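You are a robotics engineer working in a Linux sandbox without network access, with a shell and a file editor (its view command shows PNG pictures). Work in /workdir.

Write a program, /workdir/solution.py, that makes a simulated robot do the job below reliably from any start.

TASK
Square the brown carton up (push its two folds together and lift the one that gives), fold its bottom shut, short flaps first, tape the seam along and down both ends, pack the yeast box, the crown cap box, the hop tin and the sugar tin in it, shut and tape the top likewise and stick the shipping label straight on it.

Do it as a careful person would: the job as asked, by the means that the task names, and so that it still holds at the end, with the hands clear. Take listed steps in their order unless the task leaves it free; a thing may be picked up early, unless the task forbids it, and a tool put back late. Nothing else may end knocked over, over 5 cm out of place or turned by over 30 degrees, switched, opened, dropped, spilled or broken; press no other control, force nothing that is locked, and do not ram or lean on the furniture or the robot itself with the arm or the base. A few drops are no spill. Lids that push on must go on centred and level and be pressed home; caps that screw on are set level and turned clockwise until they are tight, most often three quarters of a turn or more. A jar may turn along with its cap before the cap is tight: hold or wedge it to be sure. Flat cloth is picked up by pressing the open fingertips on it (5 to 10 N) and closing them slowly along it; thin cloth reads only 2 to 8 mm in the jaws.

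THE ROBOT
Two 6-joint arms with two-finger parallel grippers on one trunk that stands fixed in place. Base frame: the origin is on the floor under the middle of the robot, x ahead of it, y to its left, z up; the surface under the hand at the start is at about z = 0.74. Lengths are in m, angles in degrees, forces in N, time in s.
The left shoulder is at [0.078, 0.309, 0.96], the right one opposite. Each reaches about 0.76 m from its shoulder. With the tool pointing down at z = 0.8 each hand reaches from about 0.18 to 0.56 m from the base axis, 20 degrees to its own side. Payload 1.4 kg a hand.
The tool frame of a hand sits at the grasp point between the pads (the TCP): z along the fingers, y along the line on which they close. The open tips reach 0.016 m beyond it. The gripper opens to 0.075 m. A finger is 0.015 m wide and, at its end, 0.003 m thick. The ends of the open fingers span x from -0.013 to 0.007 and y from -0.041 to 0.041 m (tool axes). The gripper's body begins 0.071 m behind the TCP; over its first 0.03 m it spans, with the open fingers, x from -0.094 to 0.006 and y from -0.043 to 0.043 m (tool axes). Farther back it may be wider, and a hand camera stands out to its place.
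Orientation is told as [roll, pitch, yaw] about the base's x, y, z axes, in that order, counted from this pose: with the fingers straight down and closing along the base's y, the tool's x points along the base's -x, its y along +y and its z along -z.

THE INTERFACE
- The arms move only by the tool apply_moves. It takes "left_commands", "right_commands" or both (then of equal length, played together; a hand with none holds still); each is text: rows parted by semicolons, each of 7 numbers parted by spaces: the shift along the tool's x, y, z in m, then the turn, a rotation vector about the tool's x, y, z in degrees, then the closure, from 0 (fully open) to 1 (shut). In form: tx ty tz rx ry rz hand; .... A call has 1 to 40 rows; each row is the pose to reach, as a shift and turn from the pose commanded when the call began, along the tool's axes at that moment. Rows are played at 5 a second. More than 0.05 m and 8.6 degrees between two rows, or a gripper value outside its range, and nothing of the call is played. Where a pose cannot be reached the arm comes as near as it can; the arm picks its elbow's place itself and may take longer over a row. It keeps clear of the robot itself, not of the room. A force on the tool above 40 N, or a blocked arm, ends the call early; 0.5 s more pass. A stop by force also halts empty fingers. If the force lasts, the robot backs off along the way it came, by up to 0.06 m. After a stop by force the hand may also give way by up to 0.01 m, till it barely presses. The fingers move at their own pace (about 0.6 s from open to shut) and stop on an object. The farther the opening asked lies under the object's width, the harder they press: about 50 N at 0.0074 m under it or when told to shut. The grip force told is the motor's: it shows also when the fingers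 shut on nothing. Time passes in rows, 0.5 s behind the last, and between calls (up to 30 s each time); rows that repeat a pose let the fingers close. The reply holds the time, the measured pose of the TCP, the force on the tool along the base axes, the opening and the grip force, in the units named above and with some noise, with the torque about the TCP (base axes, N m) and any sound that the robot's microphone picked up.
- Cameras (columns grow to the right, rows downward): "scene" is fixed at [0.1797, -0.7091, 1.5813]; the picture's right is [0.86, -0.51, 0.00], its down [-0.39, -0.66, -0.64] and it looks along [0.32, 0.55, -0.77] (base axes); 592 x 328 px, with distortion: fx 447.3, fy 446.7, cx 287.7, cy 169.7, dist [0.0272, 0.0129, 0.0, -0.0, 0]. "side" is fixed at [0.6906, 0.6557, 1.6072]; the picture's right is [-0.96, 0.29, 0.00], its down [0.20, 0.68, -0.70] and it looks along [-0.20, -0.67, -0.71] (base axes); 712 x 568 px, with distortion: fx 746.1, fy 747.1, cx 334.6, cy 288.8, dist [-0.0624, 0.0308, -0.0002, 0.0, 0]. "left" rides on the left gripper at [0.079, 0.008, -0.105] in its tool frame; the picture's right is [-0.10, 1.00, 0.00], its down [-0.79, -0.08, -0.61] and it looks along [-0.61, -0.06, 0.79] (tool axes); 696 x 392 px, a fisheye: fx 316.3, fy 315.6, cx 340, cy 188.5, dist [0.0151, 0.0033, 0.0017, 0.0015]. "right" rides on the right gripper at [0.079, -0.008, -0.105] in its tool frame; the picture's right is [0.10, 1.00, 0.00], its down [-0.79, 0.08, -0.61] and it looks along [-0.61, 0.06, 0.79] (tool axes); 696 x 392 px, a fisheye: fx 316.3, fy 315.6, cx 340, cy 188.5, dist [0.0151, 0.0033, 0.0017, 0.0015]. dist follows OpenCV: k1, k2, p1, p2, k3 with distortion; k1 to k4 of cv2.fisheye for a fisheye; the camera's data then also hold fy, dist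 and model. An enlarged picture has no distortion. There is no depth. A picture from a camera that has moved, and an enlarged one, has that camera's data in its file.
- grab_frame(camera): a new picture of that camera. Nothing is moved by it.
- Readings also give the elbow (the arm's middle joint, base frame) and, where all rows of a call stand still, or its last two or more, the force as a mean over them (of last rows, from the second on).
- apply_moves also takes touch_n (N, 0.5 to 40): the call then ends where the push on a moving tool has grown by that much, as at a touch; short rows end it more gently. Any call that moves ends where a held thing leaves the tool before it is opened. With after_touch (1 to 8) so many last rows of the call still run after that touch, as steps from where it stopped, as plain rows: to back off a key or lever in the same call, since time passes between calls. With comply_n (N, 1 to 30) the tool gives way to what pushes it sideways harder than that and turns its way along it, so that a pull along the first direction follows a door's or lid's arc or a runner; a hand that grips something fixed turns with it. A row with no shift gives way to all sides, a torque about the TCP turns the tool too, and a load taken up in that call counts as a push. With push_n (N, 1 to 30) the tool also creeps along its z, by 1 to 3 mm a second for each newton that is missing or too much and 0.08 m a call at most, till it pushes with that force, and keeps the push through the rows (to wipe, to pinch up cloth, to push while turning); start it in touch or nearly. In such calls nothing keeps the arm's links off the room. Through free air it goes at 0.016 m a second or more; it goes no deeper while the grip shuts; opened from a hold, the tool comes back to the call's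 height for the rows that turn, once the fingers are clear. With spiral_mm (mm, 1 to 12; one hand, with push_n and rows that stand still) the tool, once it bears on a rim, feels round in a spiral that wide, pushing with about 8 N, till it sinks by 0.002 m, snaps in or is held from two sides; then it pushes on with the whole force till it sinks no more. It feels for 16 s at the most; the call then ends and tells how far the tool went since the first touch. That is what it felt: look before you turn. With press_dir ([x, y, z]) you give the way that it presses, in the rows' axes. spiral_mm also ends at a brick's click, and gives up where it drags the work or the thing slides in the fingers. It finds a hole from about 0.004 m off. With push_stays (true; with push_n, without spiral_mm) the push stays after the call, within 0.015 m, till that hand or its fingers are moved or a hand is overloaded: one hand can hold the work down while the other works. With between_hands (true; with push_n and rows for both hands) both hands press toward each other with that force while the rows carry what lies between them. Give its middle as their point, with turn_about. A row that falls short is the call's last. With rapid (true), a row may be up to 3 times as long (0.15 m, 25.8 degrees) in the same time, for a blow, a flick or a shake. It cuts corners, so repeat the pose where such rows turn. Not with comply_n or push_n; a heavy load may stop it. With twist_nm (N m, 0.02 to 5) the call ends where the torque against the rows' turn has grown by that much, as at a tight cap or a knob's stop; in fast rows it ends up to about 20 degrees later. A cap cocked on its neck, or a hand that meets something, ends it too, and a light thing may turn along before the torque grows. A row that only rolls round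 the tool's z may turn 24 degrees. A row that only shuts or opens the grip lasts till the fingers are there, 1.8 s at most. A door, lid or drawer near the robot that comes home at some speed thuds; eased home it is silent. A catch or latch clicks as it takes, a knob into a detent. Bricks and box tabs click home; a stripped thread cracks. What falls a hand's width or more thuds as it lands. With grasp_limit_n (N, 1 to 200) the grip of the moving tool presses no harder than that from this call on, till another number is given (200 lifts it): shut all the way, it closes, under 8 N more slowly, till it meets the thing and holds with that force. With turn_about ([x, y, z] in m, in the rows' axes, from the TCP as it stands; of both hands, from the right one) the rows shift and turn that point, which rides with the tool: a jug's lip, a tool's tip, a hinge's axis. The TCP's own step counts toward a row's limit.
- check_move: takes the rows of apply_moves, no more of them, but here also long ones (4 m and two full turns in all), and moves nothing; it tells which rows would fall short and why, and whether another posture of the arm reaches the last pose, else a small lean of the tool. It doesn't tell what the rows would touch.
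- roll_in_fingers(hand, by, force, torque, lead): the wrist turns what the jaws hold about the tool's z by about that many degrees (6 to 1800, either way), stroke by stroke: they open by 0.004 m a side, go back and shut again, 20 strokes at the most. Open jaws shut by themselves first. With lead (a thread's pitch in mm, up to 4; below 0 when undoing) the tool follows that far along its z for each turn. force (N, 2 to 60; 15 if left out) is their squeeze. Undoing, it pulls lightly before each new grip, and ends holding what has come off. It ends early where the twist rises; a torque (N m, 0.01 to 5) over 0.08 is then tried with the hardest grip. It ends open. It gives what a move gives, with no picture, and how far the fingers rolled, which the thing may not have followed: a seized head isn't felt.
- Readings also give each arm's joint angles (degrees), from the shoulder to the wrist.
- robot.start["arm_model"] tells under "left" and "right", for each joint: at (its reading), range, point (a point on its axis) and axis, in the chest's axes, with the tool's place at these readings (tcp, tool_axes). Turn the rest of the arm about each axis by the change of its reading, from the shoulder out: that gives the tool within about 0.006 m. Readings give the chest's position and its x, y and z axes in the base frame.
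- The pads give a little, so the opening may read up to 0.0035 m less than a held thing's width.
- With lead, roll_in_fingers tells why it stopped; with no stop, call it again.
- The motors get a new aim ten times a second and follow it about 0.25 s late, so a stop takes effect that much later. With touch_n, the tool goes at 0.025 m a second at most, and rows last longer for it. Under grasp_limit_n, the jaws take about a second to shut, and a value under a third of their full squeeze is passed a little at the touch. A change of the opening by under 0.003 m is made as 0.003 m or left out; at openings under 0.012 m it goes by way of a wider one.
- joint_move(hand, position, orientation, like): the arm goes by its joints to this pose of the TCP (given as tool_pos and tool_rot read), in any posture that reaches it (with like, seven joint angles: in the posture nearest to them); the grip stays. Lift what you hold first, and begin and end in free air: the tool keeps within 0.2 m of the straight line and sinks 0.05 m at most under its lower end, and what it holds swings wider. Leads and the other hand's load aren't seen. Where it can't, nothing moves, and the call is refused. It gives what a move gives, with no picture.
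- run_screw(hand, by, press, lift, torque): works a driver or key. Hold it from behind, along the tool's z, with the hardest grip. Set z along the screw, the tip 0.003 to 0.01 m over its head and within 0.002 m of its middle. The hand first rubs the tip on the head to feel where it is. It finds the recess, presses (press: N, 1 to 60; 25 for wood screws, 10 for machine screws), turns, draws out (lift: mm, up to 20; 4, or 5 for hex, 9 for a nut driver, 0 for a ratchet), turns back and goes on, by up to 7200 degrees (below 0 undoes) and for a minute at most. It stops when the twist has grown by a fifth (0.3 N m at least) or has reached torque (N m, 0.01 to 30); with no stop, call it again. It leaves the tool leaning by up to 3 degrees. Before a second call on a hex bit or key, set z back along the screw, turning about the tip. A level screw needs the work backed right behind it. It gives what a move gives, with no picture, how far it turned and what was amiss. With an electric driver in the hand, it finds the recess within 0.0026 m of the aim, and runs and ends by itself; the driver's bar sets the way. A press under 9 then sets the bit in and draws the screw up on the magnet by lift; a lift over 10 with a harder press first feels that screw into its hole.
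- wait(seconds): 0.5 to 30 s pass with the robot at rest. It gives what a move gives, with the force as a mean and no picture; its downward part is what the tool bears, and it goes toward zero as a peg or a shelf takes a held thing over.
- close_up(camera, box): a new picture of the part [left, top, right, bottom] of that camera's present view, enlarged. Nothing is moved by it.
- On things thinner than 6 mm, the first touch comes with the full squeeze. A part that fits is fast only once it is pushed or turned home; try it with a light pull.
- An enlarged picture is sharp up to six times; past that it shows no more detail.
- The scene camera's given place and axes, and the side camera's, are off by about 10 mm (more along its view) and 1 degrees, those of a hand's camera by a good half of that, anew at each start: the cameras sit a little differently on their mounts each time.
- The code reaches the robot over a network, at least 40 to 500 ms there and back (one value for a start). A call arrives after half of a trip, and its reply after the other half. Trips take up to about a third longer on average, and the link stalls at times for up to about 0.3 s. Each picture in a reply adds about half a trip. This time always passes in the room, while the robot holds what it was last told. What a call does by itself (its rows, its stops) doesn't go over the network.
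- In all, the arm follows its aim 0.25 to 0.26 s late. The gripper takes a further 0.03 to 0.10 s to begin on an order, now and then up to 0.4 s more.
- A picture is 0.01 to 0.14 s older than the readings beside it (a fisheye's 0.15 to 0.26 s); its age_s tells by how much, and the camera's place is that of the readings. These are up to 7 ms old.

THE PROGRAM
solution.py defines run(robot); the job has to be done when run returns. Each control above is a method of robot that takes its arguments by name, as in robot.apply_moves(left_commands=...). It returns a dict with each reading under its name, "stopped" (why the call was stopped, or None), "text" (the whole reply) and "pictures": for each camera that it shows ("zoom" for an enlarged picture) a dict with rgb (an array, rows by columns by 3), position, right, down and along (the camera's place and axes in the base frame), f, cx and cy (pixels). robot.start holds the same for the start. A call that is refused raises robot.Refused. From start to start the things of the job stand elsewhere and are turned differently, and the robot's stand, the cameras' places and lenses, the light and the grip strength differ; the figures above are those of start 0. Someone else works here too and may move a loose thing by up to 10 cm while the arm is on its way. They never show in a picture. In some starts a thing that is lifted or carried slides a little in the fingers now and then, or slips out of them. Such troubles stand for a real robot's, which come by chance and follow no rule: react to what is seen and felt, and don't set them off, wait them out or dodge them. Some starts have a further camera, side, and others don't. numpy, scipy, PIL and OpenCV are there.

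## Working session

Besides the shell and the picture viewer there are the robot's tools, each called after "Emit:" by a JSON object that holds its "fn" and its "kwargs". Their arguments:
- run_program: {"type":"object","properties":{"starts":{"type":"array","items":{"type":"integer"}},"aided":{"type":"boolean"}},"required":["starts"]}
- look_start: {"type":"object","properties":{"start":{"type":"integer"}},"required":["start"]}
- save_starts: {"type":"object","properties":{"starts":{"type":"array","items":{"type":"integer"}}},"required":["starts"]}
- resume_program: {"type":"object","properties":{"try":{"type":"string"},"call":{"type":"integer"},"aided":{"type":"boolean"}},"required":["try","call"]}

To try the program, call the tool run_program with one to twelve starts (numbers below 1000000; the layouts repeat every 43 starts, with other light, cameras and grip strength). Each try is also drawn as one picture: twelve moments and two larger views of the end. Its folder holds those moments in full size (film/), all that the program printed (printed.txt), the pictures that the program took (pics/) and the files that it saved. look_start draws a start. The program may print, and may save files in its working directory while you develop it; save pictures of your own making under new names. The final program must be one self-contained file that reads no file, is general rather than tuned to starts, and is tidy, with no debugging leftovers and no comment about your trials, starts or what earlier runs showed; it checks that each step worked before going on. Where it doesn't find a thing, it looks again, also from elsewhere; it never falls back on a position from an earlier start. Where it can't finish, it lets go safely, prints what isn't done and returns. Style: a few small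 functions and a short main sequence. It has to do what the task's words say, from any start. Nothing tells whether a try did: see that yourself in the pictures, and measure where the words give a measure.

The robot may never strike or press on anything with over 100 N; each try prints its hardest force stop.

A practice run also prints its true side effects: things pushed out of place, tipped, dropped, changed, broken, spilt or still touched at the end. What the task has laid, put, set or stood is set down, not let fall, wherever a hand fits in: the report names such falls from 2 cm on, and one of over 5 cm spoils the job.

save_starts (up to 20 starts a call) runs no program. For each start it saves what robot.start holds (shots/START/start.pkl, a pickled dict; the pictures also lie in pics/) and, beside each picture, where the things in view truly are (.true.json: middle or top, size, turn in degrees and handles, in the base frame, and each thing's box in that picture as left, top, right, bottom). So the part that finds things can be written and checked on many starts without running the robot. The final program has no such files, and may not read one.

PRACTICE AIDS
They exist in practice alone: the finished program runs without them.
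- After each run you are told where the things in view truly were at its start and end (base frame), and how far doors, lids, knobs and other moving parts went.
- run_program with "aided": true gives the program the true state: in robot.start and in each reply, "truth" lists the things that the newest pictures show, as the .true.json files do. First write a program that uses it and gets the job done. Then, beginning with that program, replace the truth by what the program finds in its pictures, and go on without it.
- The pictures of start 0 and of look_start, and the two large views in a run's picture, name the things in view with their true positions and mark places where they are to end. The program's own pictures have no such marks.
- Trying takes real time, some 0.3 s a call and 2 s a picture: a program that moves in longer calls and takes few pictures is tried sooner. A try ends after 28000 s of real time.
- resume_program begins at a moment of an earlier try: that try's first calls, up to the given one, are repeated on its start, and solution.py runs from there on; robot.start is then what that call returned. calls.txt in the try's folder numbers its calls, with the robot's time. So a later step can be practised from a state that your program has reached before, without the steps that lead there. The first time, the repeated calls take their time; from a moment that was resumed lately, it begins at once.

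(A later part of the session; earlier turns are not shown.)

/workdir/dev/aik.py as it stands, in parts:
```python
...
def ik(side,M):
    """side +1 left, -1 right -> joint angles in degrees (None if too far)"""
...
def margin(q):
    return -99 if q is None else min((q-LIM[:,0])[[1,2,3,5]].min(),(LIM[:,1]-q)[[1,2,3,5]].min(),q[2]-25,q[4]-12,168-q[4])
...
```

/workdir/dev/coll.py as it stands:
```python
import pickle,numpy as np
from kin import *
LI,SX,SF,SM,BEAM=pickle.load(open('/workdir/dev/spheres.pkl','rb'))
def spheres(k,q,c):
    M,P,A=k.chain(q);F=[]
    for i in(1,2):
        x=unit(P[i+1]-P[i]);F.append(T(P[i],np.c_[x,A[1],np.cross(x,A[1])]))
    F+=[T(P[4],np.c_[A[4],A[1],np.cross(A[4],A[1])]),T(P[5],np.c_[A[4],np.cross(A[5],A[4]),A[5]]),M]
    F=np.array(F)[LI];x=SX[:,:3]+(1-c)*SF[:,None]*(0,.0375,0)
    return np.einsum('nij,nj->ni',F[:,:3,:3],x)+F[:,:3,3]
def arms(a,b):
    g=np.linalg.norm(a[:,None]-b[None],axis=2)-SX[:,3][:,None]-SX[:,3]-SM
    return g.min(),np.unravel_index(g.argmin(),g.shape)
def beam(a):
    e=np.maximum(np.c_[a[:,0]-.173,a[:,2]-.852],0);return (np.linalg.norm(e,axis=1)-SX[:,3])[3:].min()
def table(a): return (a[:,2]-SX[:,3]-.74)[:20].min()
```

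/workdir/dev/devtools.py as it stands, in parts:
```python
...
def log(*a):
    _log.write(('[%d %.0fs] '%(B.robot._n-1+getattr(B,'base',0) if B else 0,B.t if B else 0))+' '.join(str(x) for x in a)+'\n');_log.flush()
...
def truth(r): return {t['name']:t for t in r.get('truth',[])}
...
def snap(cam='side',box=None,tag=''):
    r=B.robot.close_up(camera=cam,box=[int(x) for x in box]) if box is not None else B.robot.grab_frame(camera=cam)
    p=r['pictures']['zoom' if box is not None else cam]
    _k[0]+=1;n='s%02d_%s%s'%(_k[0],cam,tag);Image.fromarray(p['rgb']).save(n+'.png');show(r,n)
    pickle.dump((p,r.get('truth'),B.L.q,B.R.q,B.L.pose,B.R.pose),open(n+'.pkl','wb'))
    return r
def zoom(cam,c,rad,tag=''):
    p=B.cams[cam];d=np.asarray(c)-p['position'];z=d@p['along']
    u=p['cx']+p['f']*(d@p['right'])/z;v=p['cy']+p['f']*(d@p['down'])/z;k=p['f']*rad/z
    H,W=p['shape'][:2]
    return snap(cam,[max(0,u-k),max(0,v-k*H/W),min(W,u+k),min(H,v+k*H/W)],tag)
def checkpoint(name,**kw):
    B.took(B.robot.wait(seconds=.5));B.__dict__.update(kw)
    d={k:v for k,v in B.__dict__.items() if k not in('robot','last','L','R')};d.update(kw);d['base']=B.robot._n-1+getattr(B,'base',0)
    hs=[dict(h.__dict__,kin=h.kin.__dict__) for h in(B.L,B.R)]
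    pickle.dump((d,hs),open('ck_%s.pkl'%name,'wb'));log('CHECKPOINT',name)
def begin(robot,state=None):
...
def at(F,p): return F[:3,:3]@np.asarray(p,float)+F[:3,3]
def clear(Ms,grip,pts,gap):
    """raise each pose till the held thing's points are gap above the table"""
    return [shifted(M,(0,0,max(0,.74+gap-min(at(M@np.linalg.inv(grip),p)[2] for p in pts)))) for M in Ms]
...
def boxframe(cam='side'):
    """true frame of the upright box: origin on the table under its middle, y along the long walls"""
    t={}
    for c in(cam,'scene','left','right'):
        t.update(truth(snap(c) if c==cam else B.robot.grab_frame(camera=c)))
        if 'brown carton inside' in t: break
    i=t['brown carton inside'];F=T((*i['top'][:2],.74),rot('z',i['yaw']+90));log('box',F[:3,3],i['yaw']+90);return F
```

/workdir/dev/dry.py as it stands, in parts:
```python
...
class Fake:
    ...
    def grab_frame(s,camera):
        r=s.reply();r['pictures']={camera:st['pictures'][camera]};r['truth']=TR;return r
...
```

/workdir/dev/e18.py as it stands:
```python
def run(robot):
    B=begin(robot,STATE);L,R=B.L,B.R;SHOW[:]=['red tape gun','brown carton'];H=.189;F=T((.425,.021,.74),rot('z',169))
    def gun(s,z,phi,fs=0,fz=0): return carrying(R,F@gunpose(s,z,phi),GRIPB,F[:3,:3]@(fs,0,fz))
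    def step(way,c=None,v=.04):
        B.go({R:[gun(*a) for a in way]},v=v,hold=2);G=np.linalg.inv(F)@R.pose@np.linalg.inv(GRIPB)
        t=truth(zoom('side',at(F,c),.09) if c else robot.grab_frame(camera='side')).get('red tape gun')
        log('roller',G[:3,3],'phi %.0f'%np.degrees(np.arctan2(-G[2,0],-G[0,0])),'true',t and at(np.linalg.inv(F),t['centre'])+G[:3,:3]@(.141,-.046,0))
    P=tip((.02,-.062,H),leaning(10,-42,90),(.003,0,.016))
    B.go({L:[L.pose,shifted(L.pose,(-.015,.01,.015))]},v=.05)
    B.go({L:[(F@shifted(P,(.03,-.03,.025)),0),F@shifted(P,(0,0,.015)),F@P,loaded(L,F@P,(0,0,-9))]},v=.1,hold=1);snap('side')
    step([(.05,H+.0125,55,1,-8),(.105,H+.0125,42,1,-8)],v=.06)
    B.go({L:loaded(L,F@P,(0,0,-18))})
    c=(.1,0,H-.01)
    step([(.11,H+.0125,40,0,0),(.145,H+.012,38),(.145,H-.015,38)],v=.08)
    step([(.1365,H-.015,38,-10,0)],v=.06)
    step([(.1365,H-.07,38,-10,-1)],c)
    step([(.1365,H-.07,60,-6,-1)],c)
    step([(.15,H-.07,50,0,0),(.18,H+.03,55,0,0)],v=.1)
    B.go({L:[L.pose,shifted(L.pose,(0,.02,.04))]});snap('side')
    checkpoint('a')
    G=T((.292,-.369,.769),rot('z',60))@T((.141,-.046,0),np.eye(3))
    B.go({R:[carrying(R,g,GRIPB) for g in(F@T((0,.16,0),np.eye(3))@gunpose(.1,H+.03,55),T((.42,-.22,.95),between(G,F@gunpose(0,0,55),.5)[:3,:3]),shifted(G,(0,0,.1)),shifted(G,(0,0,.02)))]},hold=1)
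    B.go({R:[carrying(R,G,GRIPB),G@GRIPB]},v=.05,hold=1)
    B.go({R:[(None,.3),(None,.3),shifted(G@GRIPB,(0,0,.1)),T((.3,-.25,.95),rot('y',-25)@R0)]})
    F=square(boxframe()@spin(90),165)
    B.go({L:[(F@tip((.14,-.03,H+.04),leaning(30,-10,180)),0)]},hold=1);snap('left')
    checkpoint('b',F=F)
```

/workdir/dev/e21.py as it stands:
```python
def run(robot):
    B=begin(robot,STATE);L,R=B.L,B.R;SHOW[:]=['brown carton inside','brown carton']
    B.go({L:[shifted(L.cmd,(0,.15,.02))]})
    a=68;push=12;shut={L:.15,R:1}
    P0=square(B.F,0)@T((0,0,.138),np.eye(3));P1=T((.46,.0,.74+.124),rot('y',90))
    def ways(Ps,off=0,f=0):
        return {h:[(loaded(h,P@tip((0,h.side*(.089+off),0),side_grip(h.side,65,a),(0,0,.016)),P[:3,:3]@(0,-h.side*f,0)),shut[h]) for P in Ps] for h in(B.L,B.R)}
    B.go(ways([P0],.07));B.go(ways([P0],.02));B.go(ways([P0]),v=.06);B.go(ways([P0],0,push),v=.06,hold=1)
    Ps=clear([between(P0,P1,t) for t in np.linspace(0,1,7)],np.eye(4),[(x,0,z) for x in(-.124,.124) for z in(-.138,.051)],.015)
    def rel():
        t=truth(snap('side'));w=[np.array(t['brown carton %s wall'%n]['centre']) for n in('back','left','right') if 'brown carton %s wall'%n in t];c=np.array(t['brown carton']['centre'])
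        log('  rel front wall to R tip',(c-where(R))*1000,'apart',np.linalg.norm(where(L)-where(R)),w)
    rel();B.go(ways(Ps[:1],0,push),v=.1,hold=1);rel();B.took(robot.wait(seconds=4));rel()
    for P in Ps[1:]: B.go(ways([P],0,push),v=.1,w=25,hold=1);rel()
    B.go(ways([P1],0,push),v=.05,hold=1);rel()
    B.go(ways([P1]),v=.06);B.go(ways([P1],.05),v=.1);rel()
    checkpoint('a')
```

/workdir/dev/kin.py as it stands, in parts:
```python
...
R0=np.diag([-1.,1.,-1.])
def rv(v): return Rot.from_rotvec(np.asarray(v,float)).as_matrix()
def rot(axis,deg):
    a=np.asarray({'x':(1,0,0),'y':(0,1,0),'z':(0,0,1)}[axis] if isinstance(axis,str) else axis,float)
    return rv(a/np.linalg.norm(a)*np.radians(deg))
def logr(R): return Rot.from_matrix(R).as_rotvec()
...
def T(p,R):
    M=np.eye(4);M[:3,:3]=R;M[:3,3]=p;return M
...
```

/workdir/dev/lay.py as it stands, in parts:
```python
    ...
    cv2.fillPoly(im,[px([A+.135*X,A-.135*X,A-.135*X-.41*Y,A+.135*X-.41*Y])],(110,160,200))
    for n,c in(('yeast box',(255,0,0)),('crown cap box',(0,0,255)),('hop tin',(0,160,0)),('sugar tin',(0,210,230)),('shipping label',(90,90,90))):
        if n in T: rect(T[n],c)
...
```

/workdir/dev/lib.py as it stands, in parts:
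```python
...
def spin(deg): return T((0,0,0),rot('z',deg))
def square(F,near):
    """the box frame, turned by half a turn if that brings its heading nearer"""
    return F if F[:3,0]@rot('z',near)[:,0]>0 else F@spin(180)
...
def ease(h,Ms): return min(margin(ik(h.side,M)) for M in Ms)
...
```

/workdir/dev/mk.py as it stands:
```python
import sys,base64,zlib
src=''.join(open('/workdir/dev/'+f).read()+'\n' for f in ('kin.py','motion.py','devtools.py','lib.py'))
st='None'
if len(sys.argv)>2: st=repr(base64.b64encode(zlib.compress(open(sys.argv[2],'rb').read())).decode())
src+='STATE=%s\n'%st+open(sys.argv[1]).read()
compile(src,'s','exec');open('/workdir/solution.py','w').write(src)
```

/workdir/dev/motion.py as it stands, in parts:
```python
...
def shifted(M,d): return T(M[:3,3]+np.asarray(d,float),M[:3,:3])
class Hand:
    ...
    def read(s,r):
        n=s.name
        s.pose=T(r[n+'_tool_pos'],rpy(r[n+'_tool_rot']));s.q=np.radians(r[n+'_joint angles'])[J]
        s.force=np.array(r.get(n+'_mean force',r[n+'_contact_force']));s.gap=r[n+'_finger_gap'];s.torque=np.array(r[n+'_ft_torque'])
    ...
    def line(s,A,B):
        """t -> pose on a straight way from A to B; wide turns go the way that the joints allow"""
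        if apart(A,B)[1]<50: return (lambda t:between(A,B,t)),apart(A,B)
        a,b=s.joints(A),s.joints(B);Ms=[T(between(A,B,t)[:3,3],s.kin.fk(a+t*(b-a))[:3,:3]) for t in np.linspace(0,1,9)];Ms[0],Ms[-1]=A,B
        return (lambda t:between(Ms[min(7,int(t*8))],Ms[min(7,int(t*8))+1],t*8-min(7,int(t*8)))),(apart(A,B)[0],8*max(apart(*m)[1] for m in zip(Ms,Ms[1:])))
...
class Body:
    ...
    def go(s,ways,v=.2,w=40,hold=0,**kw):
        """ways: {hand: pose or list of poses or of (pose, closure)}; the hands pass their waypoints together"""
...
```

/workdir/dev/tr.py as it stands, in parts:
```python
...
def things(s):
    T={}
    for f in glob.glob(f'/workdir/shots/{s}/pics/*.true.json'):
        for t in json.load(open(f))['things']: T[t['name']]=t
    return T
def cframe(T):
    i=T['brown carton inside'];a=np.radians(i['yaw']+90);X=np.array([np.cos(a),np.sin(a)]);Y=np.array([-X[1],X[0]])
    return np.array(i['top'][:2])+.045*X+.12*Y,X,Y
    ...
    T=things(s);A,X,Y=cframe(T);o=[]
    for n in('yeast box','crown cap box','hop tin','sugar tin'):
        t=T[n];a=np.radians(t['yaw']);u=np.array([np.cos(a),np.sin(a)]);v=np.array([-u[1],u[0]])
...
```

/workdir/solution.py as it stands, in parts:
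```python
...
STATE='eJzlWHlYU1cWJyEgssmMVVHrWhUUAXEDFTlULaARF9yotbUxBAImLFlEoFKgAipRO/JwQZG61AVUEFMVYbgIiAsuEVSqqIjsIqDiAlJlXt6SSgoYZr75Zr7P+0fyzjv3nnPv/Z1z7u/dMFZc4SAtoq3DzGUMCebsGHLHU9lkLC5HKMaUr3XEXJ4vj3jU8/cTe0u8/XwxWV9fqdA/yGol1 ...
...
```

View /workdir/m.png

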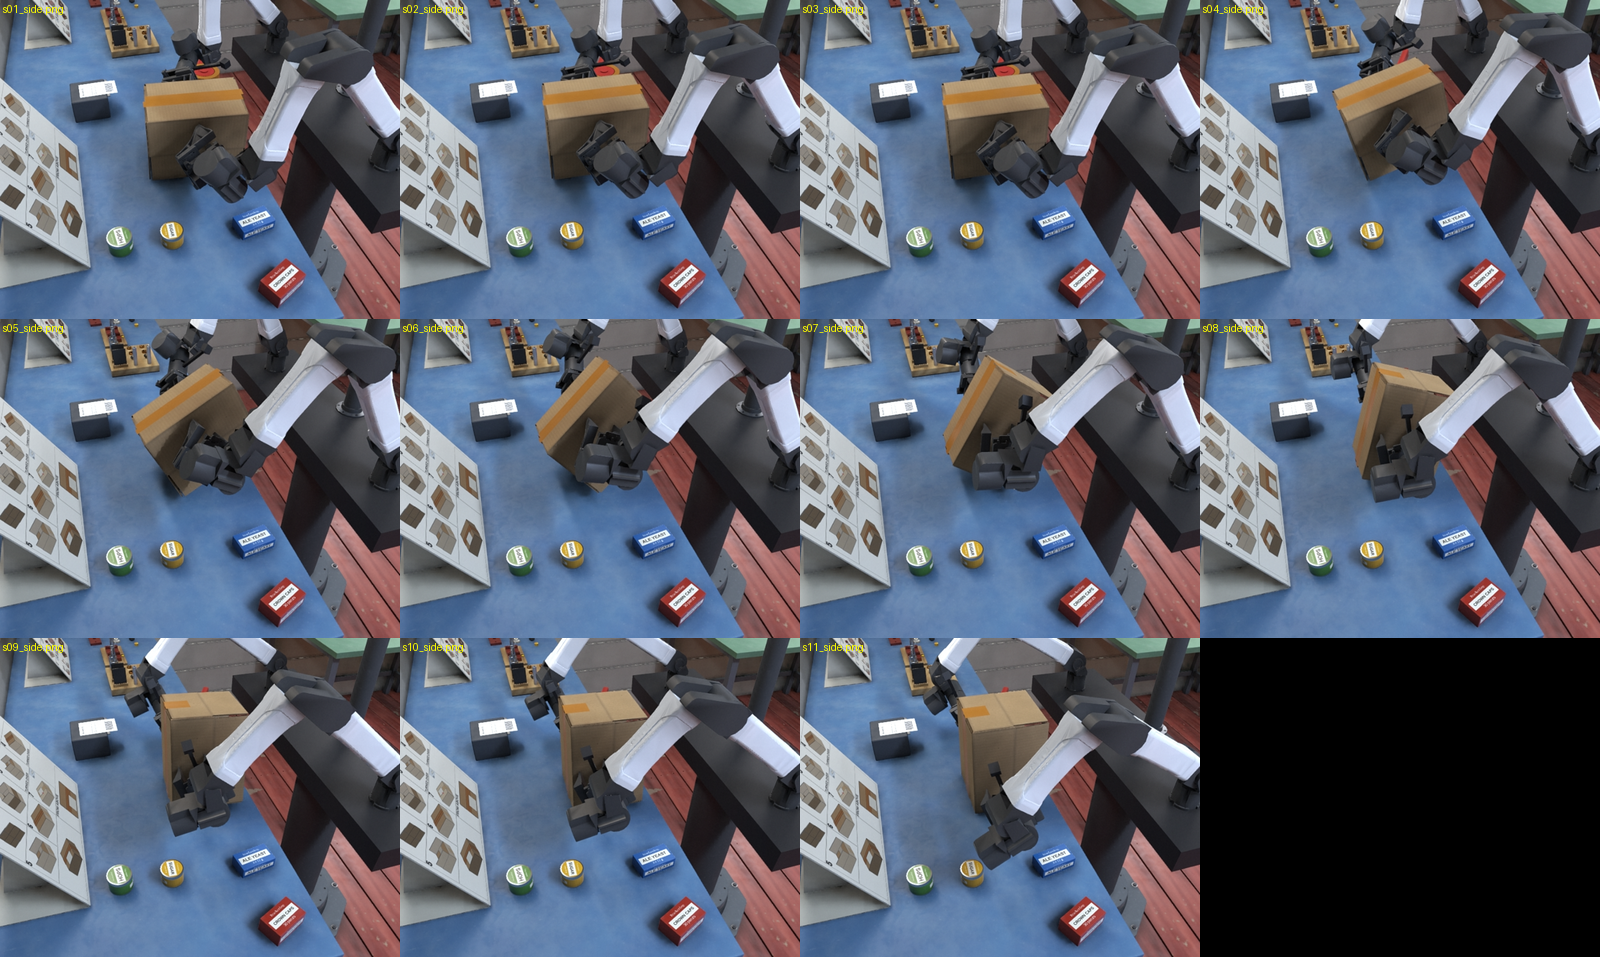

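```bash
cd /workdir/dev; cat tr.py; cat > lay4.py <<'E'
import tr,numpy as np,cv2
from kin import *
img=np.full((1000,1400,3),255,np.uint8)
def px(p): return (int(700-p[1]*900),int(1000-p[0]*1000))
col={'yeast box':(200,80,0),'crown cap box':(0,0,220),'hop tin':(0,160,0),'sugar tin':(0,190,220),'shipping label':(0,0,0),'red tape gun':(160,0,160)}
for x in np.arange(0,1,.1): cv2.line(img,px((x,-1)),px((x,1)),(220,220,220));cv2.putText(img,'%.1f'%x,px((x,.77)),0,.5,(0,0,0))
for y in np.arange(-.7,.8,.1): cv2.line(img,px((0,y)),px((1,y)),(220,220,220));cv2.putText(img,'%.1f'%y,px((.02,y)),0,.5,(0,0,0))
D=[]
for s in range(43):
    t=tr.things(s)
    for n,c in col.items():
        if n in t: cv2.circle(img,px(t[n]['centre']),6,c,-1);cv2.putText(img,str(s),px(t[n]['centre']+np.array((.005,-.005,0))),0,.35,c)
        else: print(s,'missing',n)
    D+=[(np.hypot(t[n]['centre'][0]-.06,t[n]['centre'][1]-.3),s,n) for n in list(col)[:4] if n in t]
    c=t['brown carton'];F=T(c['centre'],rot('z',c['yaw']+90))
    P=np.array([px(F[:3,:3]@p+F[:3,3]) for p in((-.135,.12,0),(.135,.12,0),(.135,-.29,0),(-.135,-.29,0))]);cv2.polylines(img,[P],True,(150,190,210))
print(sorted(D)[-12:]);cv2.imwrite('../m.png',img[150:900,100:1300])
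E
python3 lay4.py
```

```text
import json,glob,numpy as np
def things(s):
    T={}
    for f in glob.glob(f'/workdir/shots/{s}/pics/*.true.json'):
        for t in json.load(open(f))['things']: T[t['name']]=t
    return T
def cframe(T):
    i=T['brown carton inside'];a=np.radians(i['yaw']+90);X=np.array([np.cos(a),np.sin(a)]);Y=np.array([-X[1],X[0]])
    return np.array(i['top'][:2])+.045*X+.12*Y,X,Y
if __name__=='__main__':
  for s in range(43):
    T=things(s);A,X,Y=cframe(T);o=[]
    for n in('yeast box','crown cap box','hop tin','sugar tin'):
        t=T[n];a=np.radians(t['yaw']);u=np.array([np.cos(a),np.sin(a)]);v=np.array([-u[1],u[0]])
        g=np.linspace(-.5,.5,9);P=np.array([t['centre'][:2]+i*u*t['size'][0]+j*v*t['size'][1] for i in g for j in g if 'box' in n or i*i+j*j<=.251])
        x,y=(P-A)@X,(P-A)@Y
        if (abs(x)<.055).any(): o.append(y[abs(x)<.055].min())
    print(s,'%.0f'%(1000*min(o+[.3])),end='; ')
0 missing red tape gun
1 missing red tape gun
2 missing red tape gun
3 missing red tape gun
5 missing red tape gun
6 missing red tape gun
7 missing red tape gunTraceback (most recent call last):
  File "/workdir/dev/lay4.py", line 15, in <module>
    c=t['brown carton'];F=T(c['centre'],rot('z',c['yaw']+90))
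      ~^^^^^^^^^^^^^^^^
KeyError: 'brown carton'
```

View /workdir/m.png

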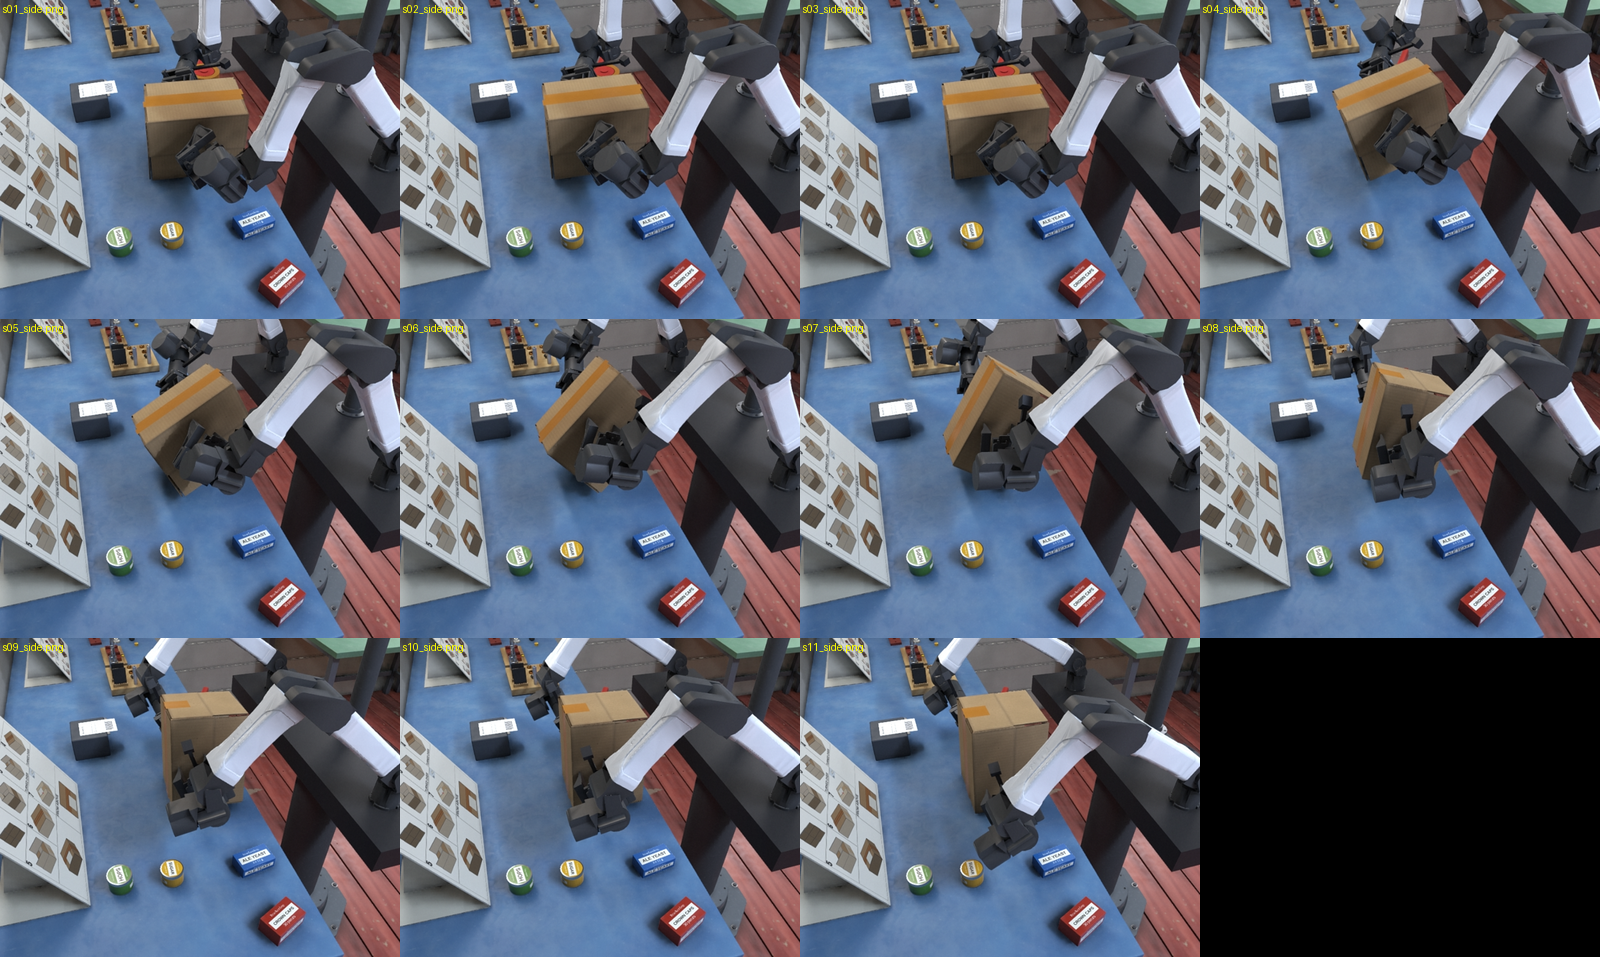

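```bash
cd /workdir/dev; python3 - <<'E'
s=open('lay4.py').read()
s=s.replace("        else: print(s,'missing',n)\n","").replace("c=t['brown carton'];F=T(c['centre'],rot('z',c['yaw']+90))","A,X,Y=tr.cframe(t);F=T((*(A-.12*Y),0),rot('z',np.degrees(np.arctan2(X[1],X[0]))))")
open('lay4.py','w').write(s)
E
python3 lay4.py
```

```text
[(np.float64(0.6041738160496529), 41, 'hop tin'), (np.float64(0.6060115510450275), 39, 'sugar tin'), (np.float64(0.607111192451597), 34, 'hop tin'), (np.float64(0.608523623206199), 37, 'hop tin'), (np.float64(0.6222603956544238), 12, 'hop tin'), (np.float64(0.6302063154237667), 20, 'hop tin'), (np.float64(0.6599696962740033), 5, 'hop tin'), (np.float64(0.6767584502612435), 27, 'hop tin'), (np.float64(0.6782484795412371), 35, 'hop tin'), (np.float64(0.6825613525537466), 36, 'hop tin'), (np.float64(0.7100007042250028), 42, 'hop tin'), (np.float64(0.7207697274442095), 28, 'yeast box')]
```

View /workdir/m.png

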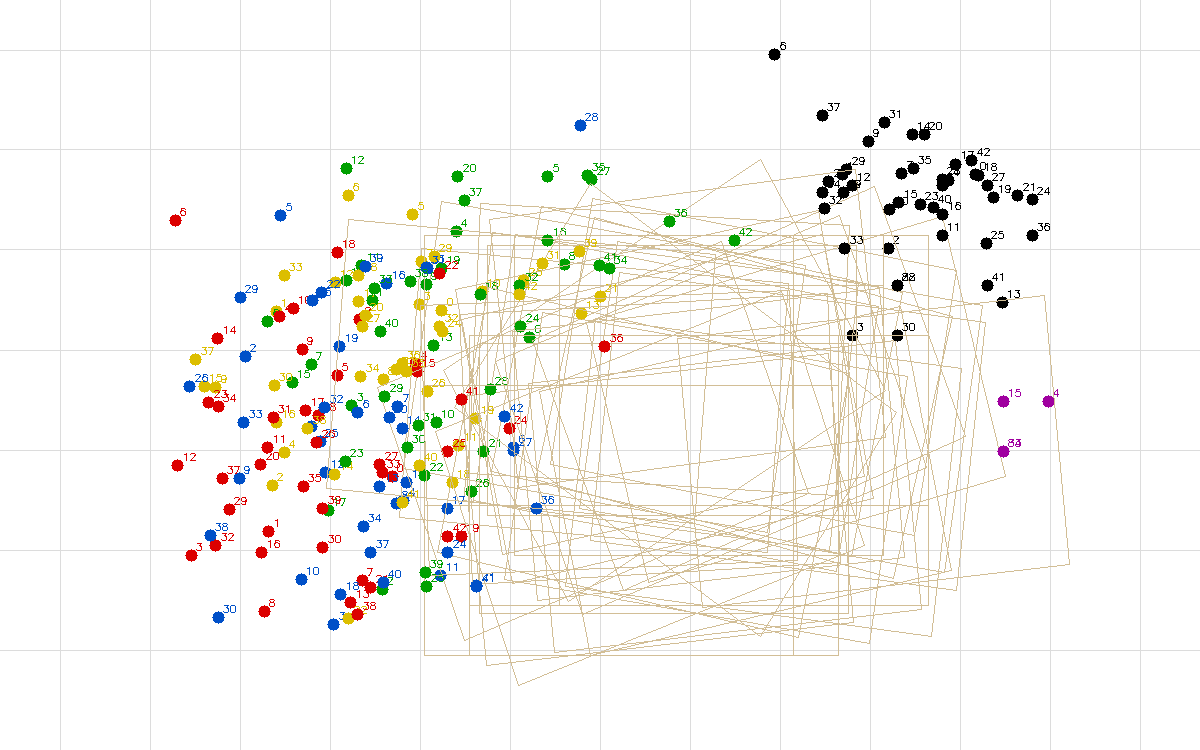

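```bash
cd /workdir/dev; cat > w8.py <<'E'
from kin import *
from aik import *
def tip(p,M,o=(0,0,.016)): return T(np.array(p)-M@o,M)
def between(A,B,t): return T(A[:3,3]+t*(B[:3,3]-A[:3,3]),A[:3,:3]@rv(t*logr(A[:3,:3].T@B[:3,:3])))
O=[]
for xb in(.51,.55,.58):
 for yb in (0,.05):
  S=T((xb,yb,.864),rot('y',-90))
  for side in(1,-1):
    for sg in(1,-1):
      for lam in(15,25,35,45):
        for flip in(0,180):
          for x0 in(0,.04,-.04):
           G=tip((x0,sg*.087,.155),rot('y',lam)@rot('z',flip)@R0)
           for yaw in(0,90,-90):
            E=T((.39,.04,.74),rot('z',yaw))
            Ms=[S@T((0,0,.05),np.eye(3))@G,S@G]+[T(between(S@G,E@G,t)[:3,3]+(0,0,.04*(t>0)*(t<1)),between(S@G,E@G,t)[:3,:3]) for t in(.25,.5,.75,1)]+[T((0,0,.05),np.eye(3))@E@G]
            O.append((round(min(margin(ik(side,M)) for M in Ms),1),xb,yb,side,sg,lam,flip,x0,yaw))
for xb in(.51,.55,.58):
  for yaw in(0,90,-90): print(*sorted([o for o in O if o[1]==xb and o[-1]==yaw],reverse=True)[:3])
E
python3 w8.py | sed 's/np.float64//g'
```

```text
((-5.1), 0.51, 0.05, 1, 1, 15, 0, -0.04, 0) ((-5.1), 0.51, 0, 1, 1, 15, 0, -0.04, 0) ((-14.1), 0.51, 0.05, -1, -1, 15, 0, -0.04, 0)
((16.5), 0.51, 0.05, 1, -1, 45, 0, 0.04, 90) ((16.5), 0.51, 0, 1, -1, 45, 0, 0.04, 90) ((14.9), 0.51, 0.05, 1, -1, 35, 0, 0.04, 90)
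((4.4), 0.51, 0.05, -1, 1, 45, 180, 0.04, -90) ((4.4), 0.51, 0.05, -1, 1, 45, 180, 0, -90) ((4.4), 0.51, 0.05, -1, 1, 45, 180, -0.04, -90)
((-5.1), 0.55, 0.05, 1, 1, 15, 0, -0.04, 0) ((-5.1), 0.55, 0, 1, 1, 15, 0, -0.04, 0) ((-14.1), 0.55, 0.05, -1, -1, 15, 0, -0.04, 0)
((16.5), 0.55, 0.05, 1, -1, 45, 0, 0.04, 90) ((16.5), 0.55, 0, 1, -1, 45, 0, 0.04, 90) ((14.9), 0.55, 0.05, 1, -1, 35, 0, 0.04, 90)
((3.0), 0.55, 0.05, -1, 1, 35, 0, 0.04, -90) ((3.0), 0.55, 0, -1, 1, 35, 0, 0.04, -90) ((2.6), 0.55, 0.05, -1, 1, 45, 0, 0.04, -90)
((-5.1), 0.58, 0.05, 1, 1, 15, 0, -0.04, 0) ((-5.1), 0.58, 0, 1, 1, 15, 0, -0.04, 0) ((-14.1), 0.58, 0.05, -1, -1, 15, 0, -0.04, 0)
((16.5), 0.58, 0.05, 1, -1, 45, 0, 0.04, 90) ((16.5), 0.58, 0, 1, -1, 45, 0, 0.04, 90) ((14.9), 0.58, 0.05, 1, -1, 35, 0, 0.04, 90)
((3.0), 0.58, 0.05, -1, 1, 35, 0, 0.04, -90) ((3.0), 0.58, 0, -1, 1, 35, 0, 0.04, -90) ((2.6), 0.58, 0.05, -1, 1, 45, 0, 0.04, -90)
```

```bash
cd /workdir/dev; cat > w8.py <<'E'
from kin import *
from aik import *
def tip(p,M,o=(0,0,.016)): return T(np.array(p)-M@o,M)
def between(A,B,t): return T(A[:3,3]+t*(B[:3,3]-A[:3,3]),A[:3,:3]@rv(t*logr(A[:3,:3].T@B[:3,:3])))
O=[]
for xb in(.51,.55,.58):
 for yb in (0,):
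  S=T((xb,yb,.864),rot('y',-90))
  for side in(1,-1):
    for sg in(1,-1):
      for lam,flip in((10,0),(20,0),(25,0),(15,180),(25,180),(35,180)):
          for x0 in(0,-.04,.03):
           G=tip((x0,sg*.087,.16),rot('y',lam)@rot('z',flip)@R0)
           for yaw in(0,90,-90):
            E=T((.39,.04,.74),rot('z',yaw))
            Ms=[S@T((0,0,.05),np.eye(3))@G,S@G]+[T(between(S@G,E@G,t)[:3,3]+(0,0,.04*(t>0)*(t<1)),between(S@G,E@G,t)[:3,:3]) for t in(.25,.5,.75,1)]+[T((0,0,.05),np.eye(3))@E@G]
            m=[int(margin(ik(side,M))) for M in Ms]
            O.append((min(m),xb,yb,side,sg,lam,flip,x0,yaw,m))
for xb in(.51,.55,.58):
  for o in sorted([o for o in O if o[1]==xb],reverse=True)[:5]: print(o)
E
python3 w8.py
```

```text
(11, 0.51, 0, 1, -1, 25, 0, 0.03, 90, [16, 19, 37, 29, 20, 11, 11])
(10, 0.51, 0, 1, -1, 20, 0, 0.03, 90, [11, 15, 31, 27, 18, 10, 10])
(7, 0.51, 0, 1, -1, 25, 0, 0, 90, [16, 19, 37, 28, 17, 7, 7])
(6, 0.51, 0, 1, -1, 20, 0, 0, 90, [11, 15, 31, 26, 15, 6, 6])
(2, 0.51, 0, 1, -1, 25, 0, -0.04, 90, [16, 19, 36, 26, 14, 2, 2])
(11, 0.55, 0, 1, -1, 25, 0, 0.03, 90, [19, 23, 38, 31, 20, 11, 11])
(10, 0.55, 0, 1, -1, 20, 0, 0.03, 90, [14, 18, 33, 29, 18, 10, 10])
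(7, 0.55, 0, 1, -1, 25, 0, 0, 90, [19, 23, 38, 30, 18, 7, 7])
(6, 0.55, 0, 1, -1, 20, 0, 0, 90, [14, 18, 32, 28, 16, 6, 6])
(6, 0.55, 0, 1, -1, 10, 0, 0.03, 90, [6, 12, 22, 25, 14, 7, 7])
(11, 0.58, 0, 1, -1, 25, 0, 0.03, 90, [21, 25, 39, 33, 21, 11, 11])
(10, 0.58, 0, 1, -1, 20, 0, 0.03, 90, [17, 21, 34, 31, 19, 10, 10])
(7, 0.58, 0, 1, -1, 25, 0, 0, 90, [21, 25, 39, 31, 18, 7, 7])
(7, 0.58, 0, 1, -1, 10, 0, 0.03, 90, [9, 15, 23, 26, 14, 7, 7])
(6, 0.58, 0, 1, -1, 20, 0, 0, 90, [17, 21, 34, 29, 16, 6, 6])
```

```bash
cd /workdir/dev; cat >> lib.py <<'E'
def tilted(th): return rot('y',-th)@rot('z',180)@R0
def body_x(th): return -(.092*np.cos(np.radians(th))-.105*np.sin(np.radians(th))-.094*np.cos(np.radians(th))-.09*np.sin(np.radians(th)))/2
def find(n):
    for c in('side','scene','left'):
        t=truth(B.robot.grab_frame(camera=c))
        if n in t: return t[n]
def pack(h,n,F,slot,th,off):
    t=find(n);sz=t['size'];log(n,t['centre'],t['yaw'],sz);w=min(sz[:2]);G=T((off,0,sz[2]-.006),tilted(th))
    yaws=range(0,360,15) if 'tin' in n else np.array((0,180))+t['yaw']+90*(sz[1]>sz[0])
    I=max([T((*t['centre'][:2],.74),rot('z',a)) for a in yaws],key=lambda I:ease(h,[I@G,shifted(I@G,(0,0,.06))]))
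    loose=1-(w+.012)/.075
    B.go({h:[(shifted(I@G,(0,0,.07)),0)]});B.go({h:I@G},v=.1,hold=1);B.go({h:(None,1)},hold=5,grasp_limit_n=20)
    E=lambda x,y,z:F@T((x,y,z),np.eye(3))@G
    up=shifted(I@G,(0,0,.06));mid=T((.36,.3,.99),between(up,E(0,0,0),.5)[:3,:3]);x=body_x(th)-off
    B.go({h:[up,mid,E(x,0,.21)]},hold=1);snap('left')
    B.go({h:[E(x,0,.07),E(*slot,.06)]},v=.12,touch_n=15,hold=1)
    B.go({h:E(*slot,.008)},v=.06,hold=2,touch_n=15);zoom('side',at(F,(0,0,.12)),.2)
    B.go({h:(None,loose)},hold=2);B.go({h:[E(*slot,.055),E(x,0,.075),E(x,0,.2)]},v=.15);B.go({h:mid});snap('side')
E
cat > e22.py <<'E'
def run(robot):
    B=begin(robot,STATE);L,R=B.L,B.R;SHOW[:]=['brown carton inside','yeast box','crown cap box','hop tin','sugar tin']
    S=T((.509,.001,.864),rot('y',-90));E=T((.39,.04,.74),rot('z',90));G=tip((.01,-.087,.16),rot('y',20)@R0)
    B.go({R:T((.3,-.33,.97),rot('y',-25)@R0),L:[shifted(L.cmd,(-.1,.03,.06))]})
    B.go({L:[T((.27,.1,1.0),rot('y',-50)@R0),(S@shifted(G,(.02,0,.055)),.3)]},hold=1);snap('side')
    B.go({L:S@G},v=.1,hold=1);B.go({L:(None,1)},hold=2);snap('side')
    C=[(x,y,z) for x in(-.124,.124) for y in(-.089,.089) for z in(0,.189)]
    Ms=clear([between(S@G,E@G,t) for t in np.linspace(0,1,13)],G,C,.02)
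    B.go({L:Ms[:7]},v=.12,w=30);snap('side')
    B.go({L:Ms[7:]},v=.12,w=30,hold=1);snap('side')
    B.go({L:E@G},v=.05,hold=1);B.go({L:[(None,.4),(None,.4),E@shifted(G,(.02,0,.06))]})
    B.go({L:T((.36,.3,.99),rot('y',-15)@R0)})
    checkpoint('a')
    for n,slot,th,off in(('crown cap box',(.046,.034),10,-.018),('yeast box',(.046,-.034),10,-.018),('hop tin',(-.036,.034),-22,0),('sugar tin',(-.036,-.034),-22,0)):
        F=square(boxframe()@spin(90),90);pack(L,n,F,slot,th,off)
    checkpoint('b')
E
python3 mk.py e22.py ../runs/045_start12/ck_a.pkl;  python3 dry.py 12 .39 .04 0
```

```text
call 3 NEAR {'left beam': (-0.008, 30)}
call 5 NEAR {'left beam': (-0.012, 1)}
call 21 left SHORT 0.12790733051314535 35 36 [ 44.  57.  16.  88.  97. -46.] [0.39  0.058 0.984]
call 23 left SHORT 0.049073547313998 1 9 [ 44.  49.  41.  88.  97. -46.] [0.39  0.058 0.961]
call 27 left SHORT 0.09077111810573822 9 9 [ 44.  53.  29.  88.  97. -46.] [0.39  0.058 0.974]
call 28 left SHORT 0.004785173328167887 17 17 [  6.  23.  77.  88.  94. -26.] [0.36 0.3  0.99]
call 35 left SHORT 0.09072720174191459 17 17 [ 44.  53.  29.  88.  97. -46.] [0.39  0.058 0.974]
call 37 left SHORT 0.029314629302660385 1 9 [ 44.  48.  45.  88.  97. -46.] [0.39  0.058 0.951]
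call 41 left SHORT 0.05696930901649056 9 9 [ 44.  50.  39.  88.  97. -46.] [0.39  0.058 0.964]
call 42 left SHORT 0.02771985238837636 1 7 [ 40.  42.  52.  88.  97. -43.] [0.386 0.093 0.968]
call 47 left SHORT 0.23902980502556465 35 35 [  -1.   67.   36.   76.   76. -118.] [0.682 0.282 0.844]
call 48 left SHORT 0.23797179036052288 1 5 [  -0.   69.   36.   76.   77. -118.] [0.682 0.282 0.827]
call 49 left SHORT 0.236714686987177 3 6 [   0.   74.   36.   75.   79. -118.] [0.682 0.282 0.774]
call 50 left SHORT 0.23838424256931134 2 20 [  -1.   68.   36.   76.   76. -118.] [0.682 0.282 0.834]
call 57 left SHORT 0.07970643060231951 8 8 [  -3.   14.   86.   88.   74. -118.] [0.36 0.3  0.99]
call 61 left SHORT 0.04688399523839961 1 36 [  -2.   14.   87.   88.   74. -118.] [0.366 0.3   0.986]
dry ok: 73 calls, 137 s
```

```bash
cd /workdir/dev; python3 - <<'E'
s=open('lib.py').read()
a=s.index("    E=lambda x,y,z:F@T((x,y,z),np.eye(3))@G")
s=s[:a]+'''    z=sz[2]-.006;E=lambda x,y,dz,th=th:F@T((x,y,z+dz),tilted(th));x,y=slot[0]+off,slot[1]
    way=[E(body_x(-15),0,.225,-15),E(body_x(-15),0,.16,-15),E(body_x(th),0,.08),E(x,y,.055)]
    up=shifted(I@G,(0,0,.06));mid=T((.36,.3,.99),F[:3,:3]@tilted(-15)@rot('x',0))@np.eye(4);mid[:3,:3]=rot('y',-15)@mid[:3,:3]
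    B.go({h:[up,mid,way[0]]},hold=1);snap('left')
    B.go({h:way[1:]},v=.12,hold=1)
    B.go({h:E(x,y,.008)},v=.06,hold=2);zoom('side',at(F,(0,0,.12)),.2)
    B.go({h:(None,loose)},hold=2);B.go({h:way[::-1]},v=.15);B.go({h:mid});snap('side')
'''
open('lib.py','w').write(s)
s=open('e22.py').read()
s=s.replace("tip((.01,-.087,.16),rot('y',20)@R0)","tip((.03,-.087,.16),rot('y',22)@R0)").replace("S@shifted(G,(.02,0,.055))","S@shifted(G,(.025,0,.045))").replace("(.046,.034),10,-.018","(.042,.034),5,-.022").replace("(.046,-.034),10,-.018","(.042,-.034),5,-.022").replace("('hop tin',(-.036,.034),-22,0)","('hop tin',(-.045,.034),-33,0)").replace("(-.036,-.034),-22","(-.04,-.034),-22")
open('e22.py','w').write(s)
E
python3 mk.py e22.py ../runs/045_start12/ck_a.pkl;  python3 dry.py 12 .39 .04 0
```

```text
call 5 NEAR {'left beam': (0.009, 2)}
call 47 left SHORT 0.2554615555653813 33 33 [  -3.   70.   31.   77.   68. -118.] [0.682 0.282 0.844]
call 48 left SHORT 0.25375729866473073 1 5 [  -2.   72.   31.   77.   69. -118.] [0.682 0.282 0.827]
call 49 left SHORT 0.2501597253172878 5 6 [  -2.   77.   31.   76.   72. -118.] [0.682 0.282 0.774]
call 50 left SHORT 0.25440138761544884 2 40 [  -3.   71.   31.   77.   69. -118.] [0.682 0.282 0.834]
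dry ok: 75 calls, 147 s
```

```bash
cd /workdir/dev; cat >> lib.py <<'E'
def park(h,n,xy,th):
    t=find(n);sz=t['size'];G=T((0,0,sz[2]-.012),tilted(th));yaws=range(0,360,15)
    I,P=[max([T((*c[:2],.74),rot('z',a)) for a in yaws],key=lambda I:ease(h,[I@G,shifted(I@G,(0,0,.04))])) for c in(t['centre'],xy)]
    B.go({h:[(I@shifted(G,(.03,0,.06)),0)]});B.go({h:I@G},v=.1,hold=1);B.go({h:(None,1)},hold=5,grasp_limit_n=20);snap('side')
    B.go({h:[shifted(I@G,(0,0,.04)),shifted(P@G,(0,0,.06)),shifted(P@G,(0,0,.004))]},hold=2)
    B.go({h:[(None,0),(None,0),P@shifted(G,(.03,0,.07))]})
E
sed -i "s/    checkpoint('a')/    checkpoint('a');park(L,'hop tin',(.54,.42),-45)/; s/(-.045,.034),-33/(-.04,.034),-22/" e22.py; python3 mk.py e22.py ../runs/045_start12/ck_a.pkl;  python3 dry.py 12 .39 .04 0 | cut -c1-150
```

```text
call 5 NEAR {'left beam': (0.009, 2)}
call 54 left SHORT 0.23994469687600656 29 29 [  -1.   70.   31.   77.   74. -118.] [0.682 0.282 0.844]
call 55 left SHORT 0.23859184100149994 1 5 [  -1.   71.   31.   77.   75. -118.] [0.682 0.282 0.827]
call 56 left SHORT 0.23630257044204148 4 6 [  -0.   76.   31.   76.   78. -118.] [0.682 0.282 0.774]
call 57 left SHORT 0.23912626401220557 2 40 [  -1.   71.   31.   77.   75. -118.] [0.682 0.282 0.834]
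dry ok: 81 calls, 155 s
```

Emit:
{"fn": "resume_program", "kwargs": {"try": "045_start12", "call": 223, "aided": true}}

```text
start 12: the program crashed; ended at 528 s after 25 calls; force stops 0; side effects: none; picture: runs/046_start12/film.png
truly, at the start (base frame, m): brown carton middle [0.48, 0.075, 0.742], turned -90.0 degrees; yeast box middle [0.378, 0.305, 0.755], turned -171.0 degrees; brown carton inside top [0.435, 0.075, 0.828], turned -90.0 degrees; crown cap box middle [0.385, 0.469, 0.76], turned -155.0 degrees; hop tin middle [0.682, 0.282, 0.76], turned -85.0 degrees; sugar tin middle [0.568, 0.294, 0.759], turned 86.0 degrees; shipping label middle [0.665, -0.28, 0.815], turned -90.0 degrees; brown carton back bottom flap middle [0.386, -0.095, 0.752], turned to 0.0 degrees (shut 90.0, open 0.0); brown carton right bottom flap middle [0.39, -0.13, 0.745], turned to -0.0 degrees (shut 90.0, open 0.0); brown carton front bottom flap middle [0.386, 0.075, 0.742], turned to 0.0 degrees (shut 90.0, open 0.0); brown carton left bottom flap middle [0.39, 0.11, 0.749], turned to 0.0 degrees (shut 90.0, open 0.0); brown carton back wall middle [0.48, -0.095, 0.752], turned to 178.0 degrees (shut 90.0, open 0.0); brown carton left wall middle [0.48, 0.11, 0.749], turned to 2.0 degrees (shut 90.0, open 0.0); brown carton right wall middle [0.48, -0.13, 0.745], turned to 2.0 degrees (shut 90.0, open 0.0); brown carton back top flap middle [0.574, -0.095, 0.752], turned to 0.0 degrees (shut 90.0, open 0.0); brown carton left top flap middle [0.57, 0.11, 0.749], turned to 0.0 degrees (shut 90.0, open 0.0)
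truly, at the end (base frame, m): brown carton middle [0.478, 0.039, 0.792], turned -91.0 degrees; yeast box middle [0.378, 0.305, 0.755], turned -171.0 degrees; crown cap box middle [0.385, 0.469, 0.76], turned -155.0 degrees; hop tin middle [0.537, 0.421, 0.76], turned -56.0 degrees; sugar tin middle [0.568, 0.294, 0.759], turned 86.0 degrees; shipping label middle [0.665, -0.28, 0.815], turned -90.0 degrees; red tape gun middle [0.291, -0.371, 0.769], turned 62.0 degrees; brown carton right top flap middle [0.39, -0.084, 0.882], turned to 1.2 degrees (shut 90.0, open 0.0); brown carton left top flap middle [0.393, 0.159, 0.882], turned to 0.2 degrees (shut 90.0, open 0.0); brown carton left wall middle [0.393, 0.159, 0.792], turned to 87.7 degrees (shut 90.0, open 0.0); brown carton right wall middle [0.39, -0.085, 0.792], turned to 87.7 degrees (shut 90.0, open 0.0); brown carton left bottom flap middle [0.394, 0.116, 0.745], turned to 89.8 degrees (shut 90.0, open 0.0); brown carton front top flap middle [0.477, 0.039, 0.886], turned to 1.4 degrees (shut 90.0, open 0.0); brown carton back top flap middle [0.308, 0.035, 0.886], turned to 3.8 degrees (shut 90.0, open 0.0); brown carton right bottom flap middle [0.389, -0.042, 0.745], turned to 89.8 degrees (shut 90.0, open 0.0); spacer tube middle [0.43, -0.645, 0.805], turned -90.0 degrees
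truly, parts that move: brown carton back bottom flap turns from 90 (shut) to 0 (open) degrees: 0 at the start, 0 to 90.3 on the way, 90.1 at the end; brown carton right bottom flap turns from 90 (shut) to 0 (open) degrees: -0 at the start, -0 to 91.9 on the way, 89.8 at the end; brown carton front bottom flap turns from 90 (shut) to 0 (open) degrees: 0 at the start, 0 to 90.2 on the way, 90.1 at the end; brown carton left bottom flap turns from 90 (shut) to 0 (open) degrees: 0 at the start, 0 to 91.1 on the way, 89.8 at the end; brown carton back wall turns from 90 (shut) to 0 (open) degrees: 178 at the start, 92.2 to 178 on the way, 92.3 at the end; brown carton left wall turns from 90 (shut) to 0 (open) degrees: 2 at the start, 2 to 87.8 on the way, 87.7 at the end; brown carton right wall turns from 90 (shut) to 0 (open) degrees: 2 at the start, 2 to 87.8 on the way, 87.7 at the end; brown carton back top flap turns from 90 (shut) to 0 (open) degrees: 0 at the start, 0 to 3.8 on the way, 3.8 at the end
Traceback (most recent call last):
  File "solution.py", line 304, in run
    F=square(boxframe()@spin(90),90);pack(L,n,F,slot,th,off)
             ~~~~~~~~^^
  File "solution.py", line 212, in boxframe
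    i=t['brown carton inside'];F=T((*i['top'][:2],.74),rot('z',i['yaw']+90));log('box',F[:3,3],i['yaw']+90);return F
      ~^^^^^^^^^^^^^^^^^^^^^^^
KeyError: 'brown carton inside'
```

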